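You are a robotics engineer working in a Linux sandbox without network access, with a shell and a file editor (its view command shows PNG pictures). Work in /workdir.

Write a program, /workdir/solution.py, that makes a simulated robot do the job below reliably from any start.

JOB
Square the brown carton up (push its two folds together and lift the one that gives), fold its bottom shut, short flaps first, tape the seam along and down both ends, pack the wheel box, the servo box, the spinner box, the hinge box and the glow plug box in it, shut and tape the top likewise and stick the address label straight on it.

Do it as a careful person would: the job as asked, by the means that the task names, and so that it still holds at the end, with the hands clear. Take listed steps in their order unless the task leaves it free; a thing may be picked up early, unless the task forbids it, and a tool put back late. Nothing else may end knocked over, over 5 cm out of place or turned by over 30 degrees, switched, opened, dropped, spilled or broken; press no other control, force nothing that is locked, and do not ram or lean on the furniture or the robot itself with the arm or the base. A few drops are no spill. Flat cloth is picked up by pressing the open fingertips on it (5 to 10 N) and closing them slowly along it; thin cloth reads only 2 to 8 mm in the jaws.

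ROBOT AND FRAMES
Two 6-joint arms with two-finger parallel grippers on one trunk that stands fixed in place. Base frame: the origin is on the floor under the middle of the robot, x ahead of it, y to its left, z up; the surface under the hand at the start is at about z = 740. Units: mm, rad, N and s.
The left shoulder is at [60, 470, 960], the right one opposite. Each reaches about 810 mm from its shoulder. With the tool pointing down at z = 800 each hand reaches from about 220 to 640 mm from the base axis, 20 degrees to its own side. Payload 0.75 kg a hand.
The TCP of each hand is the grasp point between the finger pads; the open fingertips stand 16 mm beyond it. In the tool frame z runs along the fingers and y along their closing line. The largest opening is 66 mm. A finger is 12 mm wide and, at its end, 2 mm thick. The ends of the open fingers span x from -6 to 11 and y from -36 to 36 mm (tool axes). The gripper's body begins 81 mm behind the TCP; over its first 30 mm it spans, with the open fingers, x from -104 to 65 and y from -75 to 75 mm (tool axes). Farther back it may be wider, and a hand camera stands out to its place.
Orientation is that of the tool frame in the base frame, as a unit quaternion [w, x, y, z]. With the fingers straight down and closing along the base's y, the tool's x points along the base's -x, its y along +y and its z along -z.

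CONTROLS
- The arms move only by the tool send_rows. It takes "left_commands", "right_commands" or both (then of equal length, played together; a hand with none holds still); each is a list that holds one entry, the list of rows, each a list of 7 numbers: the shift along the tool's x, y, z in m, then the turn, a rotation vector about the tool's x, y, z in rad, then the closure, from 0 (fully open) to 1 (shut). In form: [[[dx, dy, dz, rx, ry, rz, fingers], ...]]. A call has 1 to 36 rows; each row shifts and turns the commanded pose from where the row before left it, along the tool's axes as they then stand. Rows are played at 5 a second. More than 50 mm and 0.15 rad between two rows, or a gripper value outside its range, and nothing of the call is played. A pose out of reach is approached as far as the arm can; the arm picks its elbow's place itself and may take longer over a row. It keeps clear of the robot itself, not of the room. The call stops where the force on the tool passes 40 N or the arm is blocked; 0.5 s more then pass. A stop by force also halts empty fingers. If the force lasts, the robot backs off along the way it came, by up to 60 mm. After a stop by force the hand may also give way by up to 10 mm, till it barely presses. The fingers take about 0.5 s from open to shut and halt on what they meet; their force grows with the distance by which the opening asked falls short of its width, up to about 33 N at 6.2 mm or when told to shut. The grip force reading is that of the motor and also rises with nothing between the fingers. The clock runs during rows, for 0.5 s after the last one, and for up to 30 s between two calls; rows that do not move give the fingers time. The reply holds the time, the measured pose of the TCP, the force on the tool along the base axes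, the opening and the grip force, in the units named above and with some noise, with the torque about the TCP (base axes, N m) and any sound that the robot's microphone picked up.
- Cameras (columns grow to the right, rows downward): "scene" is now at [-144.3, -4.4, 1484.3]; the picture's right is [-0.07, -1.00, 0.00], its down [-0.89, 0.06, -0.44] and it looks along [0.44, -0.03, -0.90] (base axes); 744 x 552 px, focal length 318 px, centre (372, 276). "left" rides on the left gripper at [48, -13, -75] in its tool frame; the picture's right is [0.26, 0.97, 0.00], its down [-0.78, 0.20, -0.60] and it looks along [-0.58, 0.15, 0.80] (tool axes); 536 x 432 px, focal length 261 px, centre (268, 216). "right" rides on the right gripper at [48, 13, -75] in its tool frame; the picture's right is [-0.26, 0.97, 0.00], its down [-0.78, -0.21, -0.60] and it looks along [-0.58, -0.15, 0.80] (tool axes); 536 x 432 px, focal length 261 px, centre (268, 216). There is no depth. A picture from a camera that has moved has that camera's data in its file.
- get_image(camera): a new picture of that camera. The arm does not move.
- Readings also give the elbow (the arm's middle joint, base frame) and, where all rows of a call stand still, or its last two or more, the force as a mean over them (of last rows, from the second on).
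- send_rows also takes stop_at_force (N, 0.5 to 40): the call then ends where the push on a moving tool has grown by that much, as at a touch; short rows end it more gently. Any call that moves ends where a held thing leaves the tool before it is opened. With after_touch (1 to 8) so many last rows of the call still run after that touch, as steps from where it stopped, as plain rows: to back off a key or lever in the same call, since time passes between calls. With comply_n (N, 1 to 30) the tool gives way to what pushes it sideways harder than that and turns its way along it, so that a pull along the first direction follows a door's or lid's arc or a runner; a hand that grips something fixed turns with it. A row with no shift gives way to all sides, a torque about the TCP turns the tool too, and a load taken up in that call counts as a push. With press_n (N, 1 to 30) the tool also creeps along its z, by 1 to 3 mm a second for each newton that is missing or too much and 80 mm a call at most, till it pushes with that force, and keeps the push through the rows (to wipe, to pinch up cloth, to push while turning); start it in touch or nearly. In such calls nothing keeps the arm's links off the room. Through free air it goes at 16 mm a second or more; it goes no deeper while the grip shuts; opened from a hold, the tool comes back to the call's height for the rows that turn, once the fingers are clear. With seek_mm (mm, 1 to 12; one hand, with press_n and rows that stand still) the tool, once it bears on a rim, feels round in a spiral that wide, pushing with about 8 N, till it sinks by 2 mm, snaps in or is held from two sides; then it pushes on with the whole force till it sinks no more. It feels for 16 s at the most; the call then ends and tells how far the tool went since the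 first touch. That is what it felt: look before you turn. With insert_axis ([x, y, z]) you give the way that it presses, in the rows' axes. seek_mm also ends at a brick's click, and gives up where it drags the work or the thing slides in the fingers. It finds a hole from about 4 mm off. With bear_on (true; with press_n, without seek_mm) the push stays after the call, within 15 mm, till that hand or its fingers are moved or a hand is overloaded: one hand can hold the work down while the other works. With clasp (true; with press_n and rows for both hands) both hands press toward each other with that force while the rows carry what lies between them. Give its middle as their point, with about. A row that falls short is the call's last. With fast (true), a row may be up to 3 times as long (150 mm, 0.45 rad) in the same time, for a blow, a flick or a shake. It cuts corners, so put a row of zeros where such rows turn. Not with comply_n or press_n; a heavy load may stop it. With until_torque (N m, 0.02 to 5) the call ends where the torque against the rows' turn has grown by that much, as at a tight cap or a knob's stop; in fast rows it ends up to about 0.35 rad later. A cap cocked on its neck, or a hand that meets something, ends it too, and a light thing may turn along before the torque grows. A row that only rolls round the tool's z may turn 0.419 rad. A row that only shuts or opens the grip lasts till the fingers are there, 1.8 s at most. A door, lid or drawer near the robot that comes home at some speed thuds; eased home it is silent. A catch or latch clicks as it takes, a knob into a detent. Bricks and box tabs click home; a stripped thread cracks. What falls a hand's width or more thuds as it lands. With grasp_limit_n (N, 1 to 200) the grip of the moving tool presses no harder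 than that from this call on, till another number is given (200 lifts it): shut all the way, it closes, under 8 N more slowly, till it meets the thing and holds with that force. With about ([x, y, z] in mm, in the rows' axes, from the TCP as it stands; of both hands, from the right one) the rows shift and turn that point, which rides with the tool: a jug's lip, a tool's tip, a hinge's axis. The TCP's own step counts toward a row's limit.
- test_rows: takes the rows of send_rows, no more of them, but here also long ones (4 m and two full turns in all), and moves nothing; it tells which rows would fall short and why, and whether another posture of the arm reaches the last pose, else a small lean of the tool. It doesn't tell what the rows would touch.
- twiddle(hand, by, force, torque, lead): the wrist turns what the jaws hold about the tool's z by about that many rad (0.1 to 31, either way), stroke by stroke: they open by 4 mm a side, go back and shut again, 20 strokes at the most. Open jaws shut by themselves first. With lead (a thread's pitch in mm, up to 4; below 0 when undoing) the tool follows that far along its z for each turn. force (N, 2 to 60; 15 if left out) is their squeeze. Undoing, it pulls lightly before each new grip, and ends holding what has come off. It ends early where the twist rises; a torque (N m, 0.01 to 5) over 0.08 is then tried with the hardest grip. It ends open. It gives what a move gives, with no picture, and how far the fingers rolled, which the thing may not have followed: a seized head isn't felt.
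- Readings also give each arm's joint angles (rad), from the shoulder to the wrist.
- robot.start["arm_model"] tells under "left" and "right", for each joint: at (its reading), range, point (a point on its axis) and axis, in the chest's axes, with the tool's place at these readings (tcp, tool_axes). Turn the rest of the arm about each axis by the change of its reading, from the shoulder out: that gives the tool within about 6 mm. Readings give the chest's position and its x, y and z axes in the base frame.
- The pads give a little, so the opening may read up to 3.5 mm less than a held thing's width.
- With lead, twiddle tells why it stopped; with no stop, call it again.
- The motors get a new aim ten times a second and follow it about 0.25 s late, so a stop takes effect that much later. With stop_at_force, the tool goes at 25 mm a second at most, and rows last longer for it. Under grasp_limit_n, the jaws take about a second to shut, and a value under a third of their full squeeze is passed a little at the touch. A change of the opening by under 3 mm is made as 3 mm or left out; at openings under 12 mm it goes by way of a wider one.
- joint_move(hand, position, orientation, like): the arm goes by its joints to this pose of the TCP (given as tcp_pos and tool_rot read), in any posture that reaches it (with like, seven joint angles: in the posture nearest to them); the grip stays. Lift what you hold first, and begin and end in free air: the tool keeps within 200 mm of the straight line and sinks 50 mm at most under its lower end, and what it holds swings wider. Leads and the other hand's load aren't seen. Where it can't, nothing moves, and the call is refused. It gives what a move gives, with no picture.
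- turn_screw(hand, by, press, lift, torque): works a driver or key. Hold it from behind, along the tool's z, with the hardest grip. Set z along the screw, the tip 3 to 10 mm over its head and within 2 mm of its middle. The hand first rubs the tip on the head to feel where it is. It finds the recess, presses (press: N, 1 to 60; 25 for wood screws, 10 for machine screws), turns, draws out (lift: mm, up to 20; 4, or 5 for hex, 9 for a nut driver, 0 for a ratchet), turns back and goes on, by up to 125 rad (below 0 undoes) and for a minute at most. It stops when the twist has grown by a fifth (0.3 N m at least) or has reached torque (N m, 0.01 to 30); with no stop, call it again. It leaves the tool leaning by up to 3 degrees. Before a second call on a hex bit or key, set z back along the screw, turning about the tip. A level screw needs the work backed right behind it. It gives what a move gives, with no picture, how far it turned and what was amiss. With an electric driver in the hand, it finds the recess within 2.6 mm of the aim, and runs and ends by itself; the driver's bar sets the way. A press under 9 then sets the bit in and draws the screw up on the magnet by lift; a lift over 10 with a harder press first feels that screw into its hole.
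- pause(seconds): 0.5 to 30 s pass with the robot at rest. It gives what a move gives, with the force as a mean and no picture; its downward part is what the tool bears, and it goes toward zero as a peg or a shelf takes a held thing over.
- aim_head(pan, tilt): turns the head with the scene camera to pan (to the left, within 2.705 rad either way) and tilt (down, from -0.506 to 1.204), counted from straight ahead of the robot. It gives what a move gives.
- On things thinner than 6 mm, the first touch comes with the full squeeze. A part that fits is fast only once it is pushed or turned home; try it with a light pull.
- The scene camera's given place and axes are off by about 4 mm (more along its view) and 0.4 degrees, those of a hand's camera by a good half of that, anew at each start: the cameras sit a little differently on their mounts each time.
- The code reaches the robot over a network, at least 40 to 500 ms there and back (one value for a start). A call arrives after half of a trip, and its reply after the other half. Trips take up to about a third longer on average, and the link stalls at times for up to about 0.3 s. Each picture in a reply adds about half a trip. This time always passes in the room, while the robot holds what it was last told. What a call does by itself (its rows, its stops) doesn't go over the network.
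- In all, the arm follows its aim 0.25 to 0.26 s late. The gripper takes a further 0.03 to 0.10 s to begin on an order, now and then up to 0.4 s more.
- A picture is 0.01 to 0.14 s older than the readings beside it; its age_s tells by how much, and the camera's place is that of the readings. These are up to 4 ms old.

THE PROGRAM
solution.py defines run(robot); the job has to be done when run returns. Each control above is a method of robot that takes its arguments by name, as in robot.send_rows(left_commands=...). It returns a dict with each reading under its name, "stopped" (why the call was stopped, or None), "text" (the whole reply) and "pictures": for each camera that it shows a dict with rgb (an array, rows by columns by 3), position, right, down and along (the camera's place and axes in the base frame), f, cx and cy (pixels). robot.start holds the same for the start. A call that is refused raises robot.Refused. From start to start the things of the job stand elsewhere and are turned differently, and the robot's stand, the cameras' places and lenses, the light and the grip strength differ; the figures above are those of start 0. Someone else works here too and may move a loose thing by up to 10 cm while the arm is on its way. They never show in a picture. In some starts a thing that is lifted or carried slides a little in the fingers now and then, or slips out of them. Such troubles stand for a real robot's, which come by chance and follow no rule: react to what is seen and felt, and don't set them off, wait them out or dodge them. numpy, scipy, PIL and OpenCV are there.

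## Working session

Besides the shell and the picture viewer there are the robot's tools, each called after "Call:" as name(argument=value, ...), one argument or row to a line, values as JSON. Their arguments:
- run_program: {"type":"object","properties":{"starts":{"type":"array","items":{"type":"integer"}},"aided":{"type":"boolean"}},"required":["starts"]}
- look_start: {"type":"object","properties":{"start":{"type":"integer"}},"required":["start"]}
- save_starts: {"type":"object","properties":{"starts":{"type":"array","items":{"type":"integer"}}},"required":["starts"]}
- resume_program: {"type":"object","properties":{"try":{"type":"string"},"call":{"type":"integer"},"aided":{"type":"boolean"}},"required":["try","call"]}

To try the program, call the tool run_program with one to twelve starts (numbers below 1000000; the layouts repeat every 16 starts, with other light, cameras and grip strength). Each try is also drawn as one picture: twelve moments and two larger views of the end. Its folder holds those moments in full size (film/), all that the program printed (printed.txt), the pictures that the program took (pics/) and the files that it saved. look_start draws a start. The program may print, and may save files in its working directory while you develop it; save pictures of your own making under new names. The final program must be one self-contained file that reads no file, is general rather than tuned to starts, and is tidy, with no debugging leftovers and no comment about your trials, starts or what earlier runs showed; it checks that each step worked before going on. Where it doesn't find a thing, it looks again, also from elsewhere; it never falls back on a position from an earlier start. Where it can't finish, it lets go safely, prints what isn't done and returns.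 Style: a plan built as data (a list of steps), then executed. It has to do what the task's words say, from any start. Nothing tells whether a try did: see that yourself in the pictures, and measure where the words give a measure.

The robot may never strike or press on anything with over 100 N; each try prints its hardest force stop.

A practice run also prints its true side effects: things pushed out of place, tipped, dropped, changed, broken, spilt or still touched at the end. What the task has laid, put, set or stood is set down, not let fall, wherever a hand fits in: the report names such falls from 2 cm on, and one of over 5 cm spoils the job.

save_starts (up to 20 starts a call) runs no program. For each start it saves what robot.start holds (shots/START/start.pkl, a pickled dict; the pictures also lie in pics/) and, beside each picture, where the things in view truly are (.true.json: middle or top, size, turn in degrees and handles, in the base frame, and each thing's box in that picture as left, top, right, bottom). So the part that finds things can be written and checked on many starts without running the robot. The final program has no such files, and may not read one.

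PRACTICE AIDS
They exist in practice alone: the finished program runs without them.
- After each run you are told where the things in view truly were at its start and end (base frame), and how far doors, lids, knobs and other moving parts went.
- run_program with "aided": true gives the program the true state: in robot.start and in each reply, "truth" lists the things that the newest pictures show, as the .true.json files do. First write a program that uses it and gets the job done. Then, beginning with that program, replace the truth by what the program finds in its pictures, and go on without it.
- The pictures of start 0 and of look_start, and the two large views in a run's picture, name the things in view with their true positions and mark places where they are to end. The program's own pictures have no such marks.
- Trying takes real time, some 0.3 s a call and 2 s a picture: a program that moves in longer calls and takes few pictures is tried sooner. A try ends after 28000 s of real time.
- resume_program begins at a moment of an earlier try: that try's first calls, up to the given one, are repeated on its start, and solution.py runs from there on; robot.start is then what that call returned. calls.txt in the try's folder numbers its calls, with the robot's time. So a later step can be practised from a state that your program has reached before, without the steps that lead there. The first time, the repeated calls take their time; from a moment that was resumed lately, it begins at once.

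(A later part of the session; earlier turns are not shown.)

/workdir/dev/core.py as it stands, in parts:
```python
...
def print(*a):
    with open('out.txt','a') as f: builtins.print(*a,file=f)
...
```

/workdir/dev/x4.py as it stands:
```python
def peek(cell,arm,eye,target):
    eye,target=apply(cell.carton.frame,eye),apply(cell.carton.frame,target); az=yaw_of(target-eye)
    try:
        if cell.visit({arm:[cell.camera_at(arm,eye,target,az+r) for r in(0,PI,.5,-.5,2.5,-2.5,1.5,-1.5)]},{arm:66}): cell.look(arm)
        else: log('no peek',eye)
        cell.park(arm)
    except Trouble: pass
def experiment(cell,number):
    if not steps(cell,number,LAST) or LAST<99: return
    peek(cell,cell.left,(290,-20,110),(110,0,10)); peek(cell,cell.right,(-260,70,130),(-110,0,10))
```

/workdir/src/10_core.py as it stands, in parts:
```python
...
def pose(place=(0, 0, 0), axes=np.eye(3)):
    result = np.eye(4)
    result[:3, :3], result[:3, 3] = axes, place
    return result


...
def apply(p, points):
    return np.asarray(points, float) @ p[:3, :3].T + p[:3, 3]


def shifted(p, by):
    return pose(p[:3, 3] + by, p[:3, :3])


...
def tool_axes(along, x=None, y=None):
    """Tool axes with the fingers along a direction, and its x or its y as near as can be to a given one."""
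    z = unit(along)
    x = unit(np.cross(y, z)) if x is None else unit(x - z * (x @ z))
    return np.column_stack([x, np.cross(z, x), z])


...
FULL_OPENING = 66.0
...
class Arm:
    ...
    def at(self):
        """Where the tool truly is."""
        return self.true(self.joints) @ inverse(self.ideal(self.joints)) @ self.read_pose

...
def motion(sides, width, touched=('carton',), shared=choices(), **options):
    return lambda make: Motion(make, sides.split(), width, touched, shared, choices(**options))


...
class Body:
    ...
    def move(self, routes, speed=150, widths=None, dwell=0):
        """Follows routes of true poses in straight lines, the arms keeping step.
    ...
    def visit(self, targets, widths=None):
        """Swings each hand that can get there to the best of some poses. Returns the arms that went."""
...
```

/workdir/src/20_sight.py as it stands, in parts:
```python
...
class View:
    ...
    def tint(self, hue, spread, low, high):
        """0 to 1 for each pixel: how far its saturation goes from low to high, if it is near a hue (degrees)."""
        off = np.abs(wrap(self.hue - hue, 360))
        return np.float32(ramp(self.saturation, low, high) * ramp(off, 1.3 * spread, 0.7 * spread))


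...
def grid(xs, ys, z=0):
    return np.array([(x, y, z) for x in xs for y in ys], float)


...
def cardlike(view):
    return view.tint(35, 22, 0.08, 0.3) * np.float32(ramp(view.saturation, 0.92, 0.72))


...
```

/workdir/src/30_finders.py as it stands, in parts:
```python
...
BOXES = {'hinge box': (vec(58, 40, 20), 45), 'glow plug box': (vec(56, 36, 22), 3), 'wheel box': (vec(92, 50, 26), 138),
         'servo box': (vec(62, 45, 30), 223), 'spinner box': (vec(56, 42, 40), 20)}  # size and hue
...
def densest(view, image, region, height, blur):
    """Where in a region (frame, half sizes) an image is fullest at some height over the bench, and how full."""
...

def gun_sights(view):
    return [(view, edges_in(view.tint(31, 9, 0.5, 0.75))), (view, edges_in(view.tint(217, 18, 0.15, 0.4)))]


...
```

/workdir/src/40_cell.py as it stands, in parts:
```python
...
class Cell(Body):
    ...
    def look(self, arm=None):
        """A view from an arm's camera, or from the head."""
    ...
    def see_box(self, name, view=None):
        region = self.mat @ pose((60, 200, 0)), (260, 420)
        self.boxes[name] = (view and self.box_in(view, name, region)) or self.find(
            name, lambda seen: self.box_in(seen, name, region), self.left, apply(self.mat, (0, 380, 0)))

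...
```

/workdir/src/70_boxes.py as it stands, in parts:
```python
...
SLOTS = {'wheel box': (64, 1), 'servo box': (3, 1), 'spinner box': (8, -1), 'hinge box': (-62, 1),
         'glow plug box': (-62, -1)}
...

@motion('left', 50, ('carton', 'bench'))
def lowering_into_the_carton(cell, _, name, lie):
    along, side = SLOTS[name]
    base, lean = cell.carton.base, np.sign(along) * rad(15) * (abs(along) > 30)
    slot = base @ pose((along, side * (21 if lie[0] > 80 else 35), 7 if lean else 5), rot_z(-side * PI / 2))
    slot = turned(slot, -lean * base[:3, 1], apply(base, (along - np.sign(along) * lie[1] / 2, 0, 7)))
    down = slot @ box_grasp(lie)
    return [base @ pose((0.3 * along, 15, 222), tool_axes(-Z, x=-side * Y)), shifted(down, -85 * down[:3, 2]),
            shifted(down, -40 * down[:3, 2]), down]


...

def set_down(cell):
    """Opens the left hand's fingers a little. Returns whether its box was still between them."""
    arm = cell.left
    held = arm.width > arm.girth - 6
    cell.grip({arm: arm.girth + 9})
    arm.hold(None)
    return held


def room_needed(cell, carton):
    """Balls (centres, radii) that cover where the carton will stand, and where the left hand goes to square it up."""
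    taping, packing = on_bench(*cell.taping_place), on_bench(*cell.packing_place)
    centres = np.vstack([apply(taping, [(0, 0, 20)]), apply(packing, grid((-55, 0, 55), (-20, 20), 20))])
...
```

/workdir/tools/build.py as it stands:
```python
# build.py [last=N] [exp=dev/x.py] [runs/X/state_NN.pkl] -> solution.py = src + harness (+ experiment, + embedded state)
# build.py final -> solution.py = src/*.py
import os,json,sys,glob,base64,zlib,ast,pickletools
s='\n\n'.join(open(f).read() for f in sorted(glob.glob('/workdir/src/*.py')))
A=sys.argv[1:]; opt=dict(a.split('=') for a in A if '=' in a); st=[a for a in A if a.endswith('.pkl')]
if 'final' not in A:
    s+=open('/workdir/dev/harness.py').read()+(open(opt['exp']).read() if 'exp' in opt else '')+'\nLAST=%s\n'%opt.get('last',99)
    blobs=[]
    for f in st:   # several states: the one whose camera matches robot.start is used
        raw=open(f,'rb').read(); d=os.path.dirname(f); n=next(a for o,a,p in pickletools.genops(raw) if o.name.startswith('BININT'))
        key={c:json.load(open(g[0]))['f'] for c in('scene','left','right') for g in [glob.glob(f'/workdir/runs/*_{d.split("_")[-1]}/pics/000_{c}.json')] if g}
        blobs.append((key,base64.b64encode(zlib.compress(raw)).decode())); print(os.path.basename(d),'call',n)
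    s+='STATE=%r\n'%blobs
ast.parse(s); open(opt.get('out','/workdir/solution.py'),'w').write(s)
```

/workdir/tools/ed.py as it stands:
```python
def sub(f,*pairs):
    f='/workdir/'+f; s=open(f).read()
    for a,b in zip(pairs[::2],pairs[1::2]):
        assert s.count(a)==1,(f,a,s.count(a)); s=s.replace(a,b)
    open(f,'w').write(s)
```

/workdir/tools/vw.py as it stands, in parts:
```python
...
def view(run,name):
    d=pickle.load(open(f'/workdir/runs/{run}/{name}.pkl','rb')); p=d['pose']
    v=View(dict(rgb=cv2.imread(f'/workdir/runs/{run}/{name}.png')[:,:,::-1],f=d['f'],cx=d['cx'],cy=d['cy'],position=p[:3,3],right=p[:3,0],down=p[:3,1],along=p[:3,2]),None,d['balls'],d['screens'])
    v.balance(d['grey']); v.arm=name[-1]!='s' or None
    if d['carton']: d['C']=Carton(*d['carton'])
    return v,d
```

```bash
cd /workdir && cat dev/harness.py; cat tools/vw.py tools/st.py
```

```text
# ================= development harness =================
import pickle, builtins, base64, traceback, zlib, time, sys, types
np.set_printoptions(precision=1, suppress=True, linewidth=200)
def log(*a):
    with open('out.txt','a') as f: builtins.print(*a,file=f)
def register():
    m=sys.modules.setdefault('sol',types.ModuleType('sol'))
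    for k,v in list(globals().items()):
        if isinstance(v,type) and v.__module__ in('<run_path>','__main__','sol'): v.__module__='sol'; setattr(m,k,v)
class Spy:
    def __init__(s,robot): s.r=robot; s.start=robot.start; s.Refused=robot.Refused; s.n=0; s.truth={}; s.k=0; s.t=0; s.step=''; s.last=robot.start
    def __getattr__(s,name):
        f=getattr(s.r,name)
        def g(**kw):
            r=f(**kw)
            if name!='test_rows': s.n+=1
            if 't' in r: s.t=r['t']; s.last=r
            if name=='get_image': s.truth={t['name']:t for t in r.get('truth',[])}; s.pic=r['pictures'][kw['camera']]
            extra=[l for l in r['text'].split('\n') if not l.startswith(('t:','left_','right_','left joints','right joints','chest','head','stops so','taken'))]
            if extra and name!='test_rows': log('     TEXT',s.n,[e[:200] for e in extra])
            return r
        return g
VERB=[1]
_play=Body.play
def _p(self,tracks,widths=None):
    goals={a:a.true(t[-1]) for a,t in tracks.items()}
    try: _play(self,tracks,widths)
    finally:
      if VERB[0]: log(f'    m {self.robot.n:3d} {self.robot.t:4.0f}s',*[f"{a.side[0]}{g[:3,3].round().astype(int)} e{a.at[:3,3]-g[:3,3]} {deg(gap(a.at,g)[1]):.1f} F{vec(*self.robot.last[a.side+'_ft_force']).round().astype(int)} w{a.width}" for a,g in goals.items()])
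Body.play=_p
_choose=Body.choose
def _c(self,action,**details):
    ways=_choose(self,action,**details); width,obstacles,make=action.width,self.obstacles(*action.touched),action.make
    for a,w in ways.items():
        g=self.gaps(a,w.track,width,obstacles,ways[self.other(a)].track if len(ways)>1 else [self.other(a).aim])
        log('   way',make.__name__,a.side[0],{k:(plan_of(v).round() if np.ndim(v)==2 else v) for k,v in w.option.items()},'cost %.1f'%w.cost,'slack %.2f q5 %.2f q3 %.2f'%(a.slack(w.track),np.abs(w.track[:,4]).min(),w.track[:,2].min()),{k:round(v) for k,v in g.items() if v<12 and k!='bench'})
    return ways
Body.choose=_c
def truth_line(T):
    s=' '.join(''.join(w[0] for w in n.split()[2:])+'='+str(int(t['now'])) for n,t in sorted(T.items()) if 'now' in t and 'brown' in n)
    for n in('brown carton','brown carton inside'):
        if n in T: s+=f" {n[-3:]}{T[n].get('centre') or T[n].get('top')} {T[n]['yaw']} {T[n].get('tilt')}"
    return s
_look=Cell.look
def _l(self,arm=None):
    v=_look(self,arm); r=self.robot; r.k+=1; p=r.pic; cam=arm.side if arm else 'scene'
    if hasattr(r,'r') and r.step!='survey the bench' or not arm:
        f=f'v{r.k:03d}{cam[0]}'; cv2.imwrite(f+'.png',p['rgb'][:,:,::-1],[cv2.IMWRITE_PNG_COMPRESSION,1])
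        pickle.dump(dict(pose=v.pose,f=p['f'],cx=p['cx'],cy=p['cy'],balls=v.balls,screens=v.screens,grey=self.greys.get(cam),truth=r.truth,step=r.step,call=r.n,mat=self.mat,at=[a.at for a in self.arms],grasp=[a.grasp for a in self.arms],
            carton=self.carton and (self.carton.stance,self.carton.plan,self.carton.corner,self.carton.flaps)),open(f+'.pkl','wb'))
        log('    look',f,r.n,truth_line(r.truth) if not arm else '')
    return v
Cell.look=_l
_see=Cell.see_carton
def _s(self,*o):
    c=_see(self,*o); log('   carton',c.stance,c.plan[:2].round(),'az %.0f corner %.0f'%(deg(c.plan[2]),deg(c.corner)),deg(c.flaps).round(),'sup %.2f'%c.support); return c
Cell.see_carton=_s
_init=Trouble.__init__
def _t(self,*a): log('  TROUBLE',*a); _init(self,*a)
Trouble.__init__=_t
def save(cell,name,number=0):
    r=cell.robot; cell.robot=None; register()
    d=cell.doubtful; cell.doubtful=None if d is None else d.astype('u1')
    pickle.dump((r.n,number,r.k,cell),open(f'state_{name}.pkl','wb')); cell.robot=r; cell.doubtful=d
def begin(robot):
    if not STATE: return Cell(robot),0
    P=robot.start.get('pictures') or {}
    blob=min(STATE,key=lambda e:sum(abs(e[0].get(c,0)-p['f']) for c,p in P.items()))[1]
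    register(); robot.n,number,robot.k,cell=pickle.loads(zlib.decompress(base64.b64decode(blob))); cell.robot=robot
    if cell.doubtful is not None: cell.doubtful=np.float32(cell.doubtful)
    for k,v in dict(trail=[],attempt=0,label_on_top=None,gun_place=cell.gun).items(): cell.__dict__.setdefault(k,v)
    for a in cell.arms:
        if not hasattr(a,'grasp'): a.hold(None)
        a.__dict__.setdefault('force',np.zeros(3))
    return cell,number
def steps(cell,first,last=99):
    for number,step in list(enumerate(PLAN))[first:last]:
        r=cell.robot; r.step=step.name; log(f'== {number} {step.name} (call {r.n}, {r.t:.0f}s, cpu {time.process_time():.0f})')
        def check(*a,step=step):
            ok=step.check(*a)
            if not ok: log('  CHECK FAILED',step.name)
            return ok
        amiss=carry_out(cell,step._replace(check=check))
        if amiss: log('GAVE UP',step.name,amiss); let_go(cell)
        if amiss and step.needed: return False
        save(cell,f'{number+1:02d}',number+1)
    log('END',cell.robot.n,'%.0fs'%cell.robot.t); return True
def experiment(cell,number): steps(cell,number,LAST)
def run(robot):
    try: experiment(*begin(Spy(robot)))
    except Exception: log(traceback.format_exc())
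# helper: view(run,'v061l') -> (View, dict) from harness files
exec(open('/workdir/tools/st.py').read())
def view(run,name):
    d=pickle.load(open(f'/workdir/runs/{run}/{name}.pkl','rb')); p=d['pose']
    v=View(dict(rgb=cv2.imread(f'/workdir/runs/{run}/{name}.png')[:,:,::-1],f=d['f'],cx=d['cx'],cy=d['cy'],position=p[:3,3],right=p[:3,0],down=p[:3,1],along=p[:3,2]),None,d['balls'],d['screens'])
    v.balance(d['grey']); v.arm=name[-1]!='s' or None
    if d['carton']: d['C']=Carton(*d['carton'])
    return v,d
# helper: from st import *; c=state('064_start15','05')  -> cell with dry Body (no robot)
import sys,os
_a=sys.argv; sys.argv=['dry']; exec(open('/workdir/tools/dry.py').read().split("if __name__=='__main__'")[0]); sys.argv=_a
def state(run,nn):
    G['register'](); n,number,k,c=pickle.load(open(f'/workdir/runs/{run}/state_{nn}.pkl','rb'))
    class Rb: Refused=KeyError; n=0; t=0; k=0
    c.robot=Rb(); return c
```

```bash
cd /workdir && cat tools/ed.py; ls runs | tail -30 | tr '\n' ' '; L=1 tools/brief 064 1 11 18 | grep -E "look|==" | cut -c1-100 | tr '\n' ';' | cut -c1-2500
```

```text
def sub(f,*pairs):
    f='/workdir/'+f; s=open(f).read()
    for a,b in zip(pairs[::2],pairs[1::2]):
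        assert s.count(a)==1,(f,a,s.count(a)); s=s.replace(a,b)
    open(f,'w').write(s)
058_start2 058_start4 058_start5 058_start6 058_start8 058_start9 059_start14 059_start2 059_start8 060_start2 061_start2 062_start2 063_start2 064_start0 064_start1 064_start10 064_start12 064_start14 064_start15 064_start3 064_start4 064_start5 064_start6 064_start8 064_start9 065_start5 066_start6 067_start15 068_start1 069_start1 == 11 spread its long flaps (call 161, 431s, cpu 30); look v048s 163 btf=0 bw=92 fbf=89 ftf=0 ltf=1 lw=87 rtf=0 rw=87 ton[431.0, -14.0, 794.0] -116.0 90 ; look v049s 165 btf=-44 bw=92 ftf=-40 ltf=1 lw=87 rtf=0 rw=87 ton[431.0, -14.0, 794.0] -115.0 90 ide;== 12 pack the wheel box (call 165, 446s, cpu 32); look v050l 168 ; look v051l 170 ; look v052s 171 bbf=90 btf=-44 bw=92 fbf=89 ftf=-40 lbf=89 ltf=1 lw=87 ton[431.0, -14.0, 794.0] -115; look v053l 173 ; look v054s 174 bbf=90 btf=-44 bw=92 fbf=89 ftf=-40 lbf=89 ltf=1 lw=87 ton[431.0, -14.0, 794.0] -115; look v055s 183 bbf=90 btf=-44 bw=92 fbf=89 ftf=-40 lbf=89 ltf=1 lw=87 ton[431.0, -14.0, 794.0] -115; look v056l 186 ; look v057l 197 ; look v058s 198 bbf=90 btf=-44 bw=92 fbf=89 ftf=-40 lbf=89 ltf=1 lw=87 rbf=90 ton[431.0, -14.0, 794.; look v059s 205 bbf=90 btf=-44 bw=92 fbf=89 ftf=-40 lbf=89 ltf=1 lw=87 ton[431.0, -14.0, 794.0] -115; look v060s 207 bbf=90 btf=-44 bw=92 ftf=-40 ltf=1 lw=87 rtf=0 rw=87 ton[431.0, -14.0, 794.0] -115.0; look v061l 211 ;== 13 pack the servo box (call 211, 522s, cpu 39); look v062l 213 ; look v063s 218 bbf=90 btf=-44 bw=92 fbf=89 ftf=-40 lbf=89 ltf=-1 lw=87 ton[432.0, -13.0, 794.0] -11; look v064s 220 bbf=90 btf=-44 bw=92 ftf=-40 ltf=-1 lw=87 rtf=0 rw=87 ton[432.0, -13.0, 794.0] -115.; look v065l 224 ;== 14 pack the spinner box (call 224, 544s, cpu 41); look v066l 226 ; look v067s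 233 bbf=90 btf=-44 bw=92 lbf=89 ltf=-1 lw=87 rtf=0 ton[432.0, -13.0, 794.0] -115.0 90 id; look v068s 235 bbf=90 btf=-44 bw=92 ftf=-40 ltf=-1 lw=87 rtf=0 rw=87 ton[432.0, -13.0, 794.0] -115.; look v069l 239 ;== 15 pack the hinge box (call 239, 569s, cpu 42); look v070l 241 ; look v071s 248 bbf=90 btf=-44 bw=92 fbf=89 ftf=-40 lbf=89 ltf=-1 lw=87 ton[428.0, -10.0, 794.0] -11; look v072s 250 bbf=90 btf=-44 bw=92 ftf=-40 ltf=-1 lw=87 rbf=89 rtf=0 rw=87 ton[428.0, -10.0, 794.0; look v073l 254 ;== 16 pack the glow plug box (call 254, 595s, cpu 43); look v074l 256 ; look v075s 263 fbf=89 ftf=-40 lbf=89 ltf=-1 lw=87 rtf=-1 ton[428.0, -10.0, 793.0] -115.0 90; look v076s 265 bbf=90 btf=-44 bw=92 ftf=-40 ltf=-1 lw=87 rbf=89 rtf=-1 rw=87 ton[428.0, -10.0, 793.; look v077l 269 ;== 17 bring the carton back for taping (call 269, 624s, cpu 45); look v078s 271 btf=-44 bw=92 ftf=-40 ltf=-1 lw=87 rbf=89 rtf=-1 rw=87 ton[423.0, -4.0, 792.0] -115.; look v079s 273 btf=-44 ltf=-1 lw=87 rtf=-1 ton[423.0, -4.0, 792.0] -115.0 90 ide[353.0, 28.0, 748.0; look v080s 275 btf=-44 bw=92 ftf=-40 ltf=-1 lw=87 rbf=89 rtf=-1 rw=87 ton[423.
```

```bash
cd /workdir && python3 - <<'EOF'
exec(open('tools/ed.py').read())
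sub('src/70_boxes.py',
'''@motion('left', 50, ('carton', 'bench'))
def lowering_into_the_carton(cell, _, name, lie):
''','''def over_the_slot(carton, name):
    along, side = SLOTS[name]
    return carton.base @ pose((0.3 * along, 15, 222), tool_axes(-Z, x=-side * Y))


@motion('left', 50, ('carton', 'bench'))
def lowering_into_the_carton(cell, _, name, lie):
    """Near the carton's ends the box goes down aslant, so that the hand passes the short flaps."""
''',
'''    return [base @ pose((0.3 * along, 15, 222), tool_axes(-Z, x=-side * Y)), shifted(down, -85 * down[:3, 2]),
            shifted(down, -40 * down[:3, 2]), down]
''','''    up = Z - np.tan(lean) * base[:3, 0]
    return [over_the_slot(cell.carton, name), shifted(down, 85 * up), shifted(down, 40 * up), down]
''',
'''    set_down(cell)
    cell.move({arm: way.run[2::-1]})
    del cell.boxes[name]
    cell.look(arm)


def is_packed(cell, name):
    """Whether the box was set down in the carton; if not, it is found again."""
    if name in cell.boxes and not cell.left.held:
        cell.see_box(name)
    return name not in cell.boxes
''','''    if set_down(cell):
        del cell.boxes[name]
    cell.move({arm: way.run[2::-1]})


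def is_packed(cell, name):
    """Whether the fingers have set the box down in the carton, or the hand's camera sees it there.
    If not, it is found again on the bench."""
    arm = cell.left
    if name in cell.boxes and not arm.held:
        looking = cell.visit({arm: [over_the_slot(cell.carton, name)]}, {arm: FULL_OPENING})
        if looking and lies_inside(cell.look(arm), name, cell.carton):
            del cell.boxes[name]
        else:
            cell.see_box(name)
    return name not in cell.boxes
''')
sub('src/30_finders.py',
'''def gun_sights(view):''','''def lies_inside(view, name, carton):
    """Whether a box shows in the open carton. Those that are near the card's hue have a stronger colour than it."""
    size, hue = BOXES[name]
    floor = apply(carton.base, grid(range(-100, 101, 5), range(-65, 66, 5), 10))
    card = np.median(view.at(floor, view.saturation)[view.at(floor, cardlike(view)) > 0.5])
    image = view.tint(hue, 8, 1.25 * card, 1.45 * card) if hue < 90 else view.tint(hue, 20, 0.18, 0.3)
    return densest(view, image * (view.light > 0.25), (carton.base, (96, 62)), size[2] + 5, 14)[1] > 0.15


def gun_sights(view):''')
EOF
cat > /tmp/t.py <<'EOF'
exec(open('/workdir/tools/vw.py').read())
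for run,names in (('064_start1',['v061l','v065l','v069l','v073l','v077l']),):
  for n in names:
    v,d=view(run,n); C=d['C']; out=[]
    for name,(size,hue) in BOXES.items():
        floor = apply(C.base, grid(range(-100, 101, 5), range(-65, 66, 5), 10))
        card = np.median(v.at(floor, v.saturation)[v.at(floor, cardlike(v)) > 0.5])
        image = v.tint(hue, 8, 1.25 * card, 1.45 * card) if hue < 90 else v.tint(hue, 20, 0.18, 0.3)
        r=[densest(v, image * np.float32(v.light > L), (C.base, (96, 62)), size[2] + 5, 14)[1] for L in (0,.25,.4)]
        out.append(f'{name[:4]} '+'/'.join('%.2f'%x for x in r))
    print(n,'card %.2f'%card,*out,[bool(lies_inside(v,name,C)) for name in BOXES])
EOF
python3 /tmp/t.py
```

```text
v061l card 0.35 hing 0.00/0.00/0.00 glow 0.00/0.00/0.00 whee 0.45/0.45/0.45 serv 0.00/0.00/0.00 spin 0.07/0.00/0.00 [False, False, True, False, False]
v065l card 0.35 hing 0.00/0.00/0.00 glow 0.00/0.00/0.00 whee 0.54/0.54/0.54 serv 0.41/0.38/0.37 spin 0.02/0.00/0.00 [False, False, True, True, False]
v069l card 0.35 hing 0.00/0.00/0.00 glow 0.02/0.02/0.00 whee 0.52/0.52/0.52 serv 0.78/0.78/0.78 spin 0.47/0.47/0.47 [False, False, True, True, True]
v073l card 0.35 hing 0.33/0.32/0.32 glow 0.00/0.00/0.00 whee 0.49/0.49/0.49 serv 0.73/0.73/0.72 spin 0.29/0.26/0.26 [True, False, True, True, True]
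v077l card 0.34 hing 0.32/0.31/0.28 glow 0.33/0.33/0.30 whee 0.61/0.61/0.61 serv 0.80/0.79/0.79 spin 0.46/0.46/0.46 [True, True, True, True, True]
```

```bash
cd /workdir
STEPS=2,18 LIM=6 python3 tools/dry.py 1 5 2>&1 | tail -8; python3 tools/build.py exp=dev/x4.py
```

```text
8    joint_move left
   sim 358s cpu 13s
##### 5 mat (415, -135) gun [ 351.  -636.     0.1]
4    way lift_by_the_flap r {tilt: 25, lag: 10, swerve: 20, facing: -1} cost 7.7 slack 0.63 q5 0.33 q3 0.94 {}
7    way work_with_the_gun r {tilt: 30, roll: 0, swivel: 10} cost 11.2 slack 0.41 q5 0.35 q3 0.94 {}
8    joint_move left
8    joint_move left
   sim 367s cpu 14s
```

Call:
run_program(
  starts=[16,19,20,21,22,23,24,26,27,28,30,31],
  aided=true,
)

```text
start 16: the program ran to its end; ended at 171 s after 87 calls; force stops 0; side effects: none; picture: runs/070_start16/film.png
truly, at the start (base frame, mm): brown carton middle [302.0, -146.0, 742.0], turned -88.0 degrees; wheel box middle [402.0, 163.0, 753.0], turned -169.0 degrees; brown carton inside top [258.0, -148.0, 818.0], turned -88.0 degrees; servo box middle [503.0, 120.0, 755.0], turned 91.0 degrees; spinner box middle [289.0, 248.0, 760.0], turned 21.0 degrees; hinge box middle [450.0, 313.0, 750.0], turned 109.0 degrees; glow plug box middle [306.0, 113.0, 751.0], turned -99.0 degrees; address label middle [481.0, -459.0, 815.0], turned -98.0 degrees; carton leaflet middle [577.0, -165.0, 885.0], turned -90.0 degrees; brown carton back top flap middle [396.0, -293.0, 751.0], turned to 0.0 degrees (shut 90.0, open 0.0); brown carton back wall middle [307.0, -296.0, 751.0], turned to 178.0 degrees (shut 90.0, open 0.0); brown carton left wall middle [301.0, -111.0, 748.0], turned to 2.0 degrees (shut 90.0, open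 0.0); brown carton left top flap middle [386.0, -108.0, 748.0], turned to 0.0 degrees (shut 90.0, open 0.0); brown carton front top flap middle [391.0, -143.0, 742.0], turned to 0.0 degrees (shut 90.0, open 0.0); brown carton back bottom flap middle [218.0, -299.0, 751.0], turned to 0.0 degrees (shut 90.0, open 0.0); brown carton left bottom flap middle [216.0, -114.0, 748.0], turned to 0.0 degrees (shut 90.0, open 0.0)
truly, at the end (base frame, mm): brown carton middle [309.0, -169.0, 742.0], turned -85.0 degrees; wheel box middle [456.0, 213.0, 753.0], turned -161.0 degrees; servo box middle [503.0, 120.0, 755.0], turned 91.0 degrees; spinner box middle [289.0, 248.0, 760.0], turned 21.0 degrees; hinge box middle [450.0, 313.0, 750.0], turned 109.0 degrees; glow plug box middle [370.0, 234.0, 751.0], turned -82.0 degrees; address label middle [481.0, -459.0, 815.0], turned -98.0 degrees; brown carton right wall middle [319.0, -278.0, 819.0], turned to 92.3 degrees (shut 90.0, open 0.0); brown carton right top flap middle [403.0, -270.0, 819.0], turned to -0.0 degrees (shut 90.0, open 0.0); brown carton right bottom flap middle [234.0, -285.0, 819.0], turned to 0.0 degrees (shut 90.0, open 0.0); brown carton back wall middle [309.0, -163.0, 895.0], turned to 87.7 degrees (shut 90.0, open 0.0); brown carton back top flap middle [397.0, -155.0, 895.0], turned to 0.0 degrees (shut 90.0, open 0.0); brown carton back bottom flap middle [220.0, -171.0, 896.0], turned to -0.7 degrees (shut 90.0, open 0.0); label feeder middle [507.0, -462.0, 777.0], turned -98.0 degrees; blue tape gun middle [399.0, -647.0, 769.0], turned 13.0 degrees; carton leaflet middle [577.0, -165.0, 885.0], turned -90.0 degrees
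truly, parts that move: brown carton back top flap turns from 90 (shut) to 0 (open) degrees: 0 at the start, 0 to 0 on the way, 0 at the end; brown carton back wall turns from 90 (shut) to 0 (open) degrees: 178 at the start, 45 to 178 on the way, 87.7 at the end; brown carton left wall turns from 90 (shut) to 0 (open) degrees: 2 at the start, 2 to 135 on the way, 92.3 at the end; brown carton left top flap turns from 90 (shut) to 0 (open) degrees: 0 at the start, 0 to 0 on the way, -0 at the end; brown carton front top flap turns from 90 (shut) to 0 (open) degrees: 0 at the start, 0 to 0 on the way, 0 at the end; brown carton back bottom flap turns from 90 (shut) to 0 (open) degrees: 0 at the start, -7.8 to 0.4 on the way, -0.7 at the end; brown carton left bottom flap turns from 90 (shut) to 0 (open) degrees: 0 at the start, 0 to 1.3 on the way, 1.1 at the end; brown carton front bottom flap turns from 90 (shut) to 0 (open) degrees: 0 at the start, 0 to 0.5 on the way, 0.5 at the end

start 19: the program ran to its end; ended at 326 s after 156 calls; force stops 0; side effects: none; picture: runs/070_start19/film.png
truly, at the start (base frame, mm): brown carton middle [470.0, 40.0, 742.0], turned -90.0 degrees; wheel box middle [616.0, 362.0, 753.0], turned 79.0 degrees; brown carton inside top [425.0, 40.0, 818.0], turned -90.0 degrees; servo box middle [493.0, 215.0, 755.0], turned 139.0 degrees; spinner box middle [625.0, 265.0, 760.0], turned 112.0 degrees; hinge box middle [492.0, 381.0, 750.0], turned 158.0 degrees; glow plug box middle [406.0, 411.0, 751.0], turned 104.0 degrees; address label middle [605.0, -325.0, 815.0], turned -90.0 degrees; brown carton back bottom flap middle [381.0, -110.0, 751.0], turned to 0.0 degrees (shut 90.0, open 0.0); brown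 carton left bottom flap middle [385.0, 75.0, 748.0], turned to 0.0 degrees (shut 90.0, open 0.0); brown carton front bottom flap middle [381.0, 40.0, 742.0], turned to 0.0 degrees (shut 90.0, open 0.0); brown carton back wall middle [470.0, -110.0, 751.0], turned to 178.0 degrees (shut 90.0, open 0.0); brown carton left wall middle [470.0, 75.0, 748.0], turned to 2.0 degrees (shut 90.0, open 0.0); brown carton left top flap middle [555.0, 75.0, 748.0], turned to 0.0 degrees (shut 90.0, open 0.0); brown carton back top flap middle [559.0, -110.0, 751.0], turned to 0.0 degrees (shut 90.0, open 0.0); brown carton front top flap middle [559.0, 40.0, 742.0], turned to 0.0 degrees (shut 90.0, open 0.0)
truly, at the end (base frame, mm): brown carton middle [312.0, 13.0, 866.0], turned -96.0 degrees; wheel box middle [616.0, 362.0, 753.0], turned 79.0 degrees; servo box middle [513.0, 232.0, 755.0], turned 143.0 degrees; spinner box middle [625.0, 265.0, 760.0], turned 112.0 degrees; hinge box middle [492.0, 381.0, 750.0], turned 158.0 degrees; glow plug box middle [406.0, 411.0, 751.0], turned 104.0 degrees; address label middle [605.0, -325.0, 815.0], turned -90.0 degrees; blue tape gun middle [515.0, -473.0, 769.0], turned 5.0 degrees; brown carton right wall middle [376.0, -110.0, 866.0], turned to 87.4 degrees (shut 90.0, open 0.0); brown carton left wall middle [399.0, 113.0, 866.0], turned to 87.4 degrees (shut 90.0, open 0.0); brown carton left bottom flap middle [394.0, 75.0, 913.0], turned to 90.6 degrees (shut 90.0, open 0.0); brown carton right bottom flap middle [382.0, -72.0, 912.0], turned to 92.0 degrees (shut 90.0, open 0.0); brown carton right top flap middle [376.0, -110.0, 782.0], turned to -0.1 degrees (shut 90.0, open 0.0); brown carton front bottom flap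 middle [342.0, 10.0, 940.0], turned to 53.3 degrees (shut 90.0, open 0.0); brown carton left top flap middle [399.0, 112.0, 782.0], turned to 1.2 degrees (shut 90.0, open 0.0); label feeder middle [631.0, -325.0, 777.0], turned -90.0 degrees
truly, parts that move: brown carton back bottom flap turns from 90 (shut) to 0 (open) degrees: 0 at the start, -2.3 to 90.4 on the way, 53.2 at the end; brown carton left bottom flap turns from 90 (shut) to 0 (open) degrees: 0 at the start, 0 to 152.6 on the way, 90.6 at the end; brown carton front bottom flap turns from 90 (shut) to 0 (open) degrees: 0 at the start, -1.4 to 90.3 on the way, 53.3 at the end; brown carton back wall turns from 90 (shut) to 0 (open) degrees: 178 at the start, 45.1 to 178 on the way, 92.6 at the end; brown carton left wall turns from 90 (shut) to 0 (open) degrees: 2 at the start, 2 to 134.9 on the way, 87.4 at the end; brown carton left top flap turns from 90 (shut) to 0 (open) degrees: 0 at the start, 0 to 1.3 on the way, 1.2 at the end; brown carton back top flap turns from 90 (shut) to 0 (open) degrees: 0 at the start, 0 to 7.1 on the way, 7.1 at the end; brown carton front top flap turns from 90 (shut) to 0 (open) degrees: 0 at the start, 0 to 2.1 on the way, 0.5 at the end

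start 20: the program ran to its end; ended at 348 s after 172 calls; force stops 1, the hardest at 42 N; side effects: none; picture: runs/070_start20/film.png
truly, at the start (base frame, mm): brown carton middle [433.0, -78.0, 742.0], turned -78.0 degrees; wheel box middle [517.0, 237.0, 753.0], turned -26.0 degrees; brown carton inside top [389.0, -87.0, 818.0], turned -78.0 degrees; servo box middle [351.0, 334.0, 755.0], turned -36.0 degrees; spinner box middle [432.0, 138.0, 760.0], turned -70.0 degrees; hinge box middle [639.0, 247.0, 750.0], turned 92.0 degrees; glow plug box middle [549.0, 136.0, 751.0], turned 101.0 degrees; address label middle [528.0, -418.0, 815.0], turned -77.0 degrees; brown carton back bottom flap middle [376.0, -243.0, 751.0], turned to 0.0 degrees (shut 90.0, open 0.0); brown carton front bottom flap middle [346.0, -96.0, 742.0], turned to 0.0 degrees (shut 90.0, open 0.0); brown carton back wall middle [463.0, -225.0, 751.0], turned to 178.0 degrees (shut 90.0, open 0.0); brown carton left bottom flap middle [342.0, -61.0, 748.0], turned to 0.0 degrees (shut 90.0, open 0.0); brown carton left wall middle [426.0, -43.0, 748.0], turned to 2.0 degrees (shut 90.0, open 0.0); brown carton back top flap middle [550.0, -207.0, 751.0], turned to 0.0 degrees (shut 90.0, open 0.0); brown carton front top flap middle [520.0, -60.0, 742.0], turned to 0.0 degrees (shut 90.0, open 0.0); brown carton left top flap middle [509.0, -26.0, 748.0], turned to 0.0 degrees (shut 90.0, open 0.0)
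truly, at the end (base frame, mm): brown carton middle [293.0, 91.0, 862.0], turned -90.0 degrees; wheel box middle [517.0, 237.0, 753.0], turned -26.0 degrees; servo box middle [351.0, 334.0, 755.0], turned -36.0 degrees; spinner box middle [363.0, 241.0, 760.0], turned -62.0 degrees; hinge box middle [639.0, 247.0, 750.0], turned 92.0 degrees; glow plug box middle [561.0, 330.0, 751.0], turned 118.0 degrees; address label middle [528.0, -418.0, 815.0], turned -77.0 degrees; brown carton left bottom flap middle [367.0, 161.0, 910.0], turned to 91.4 degrees (shut 90.0, open 0.0); brown carton left wall middle [370.0, 199.0, 864.0], turned to 87.7 degrees (shut 90.0, open 0.0); brown carton front bottom flap middle [321.0, 91.0, 937.0], turned to 53.3 degrees (shut 90.0, open 0.0); brown carton back bottom flap middle [414.0, 84.0, 939.0], turned to 53.3 degrees (shut 90.0, open 0.0); brown carton left top flap middle [373.0, 199.0, 780.0], turned to 0.8 degrees (shut 90.0, open 0.0); label feeder middle [553.0, -412.0, 777.0], turned -77.0 degrees; brown carton back wall middle [446.0, 84.0, 866.0], turned to 92.3 degrees (shut 90.0, open 0.0); brown carton right bottom flap middle [369.0, 14.0, 910.0], turned to 91.9 degrees (shut 90.0, open 0.0); blue tape gun middle [571.0, -592.0, 769.0], turned 5.0 degrees
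truly, parts that move: brown carton back bottom flap turns from 90 (shut) to 0 (open) degrees: 0 at the start, -6.6 to 90.5 on the way, 53.3 at the end; brown carton front bottom flap turns from 90 (shut) to 0 (open) degrees: 0 at the start, -0.2 to 90.4 on the way, 53.3 at the end; brown carton back wall turns from 90 (shut) to 0 (open) degrees: 178 at the start, 45 to 178 on the way, 92.3 at the end; brown carton left bottom flap turns from 90 (shut) to 0 (open) degrees: 0 at the start, 0 to 154.1 on the way, 91.4 at the end; brown carton left wall turns from 90 (shut) to 0 (open) degrees: 2 at the start, 2 to 135 on the way, 87.7 at the end; brown carton back top flap turns from 90 (shut) to 0 (open) degrees: 0 at the start, -0.8 to 2 on the way, 0.9 at the end; brown carton front top flap turns from 90 (shut) to 0 (open) degrees: 0 at the start, -0.8 to 2.1 on the way, -0.5 at the end; brown carton left top flap turns from 90 (shut) to 0 (open) degrees: 0 at the start, 0 to 1.9 on the way, 0.8 at the end

start 21: the program ran to its end; ended at 765 s after 311 calls; force stops 0; side effects: none; picture: runs/070_start21/film.png
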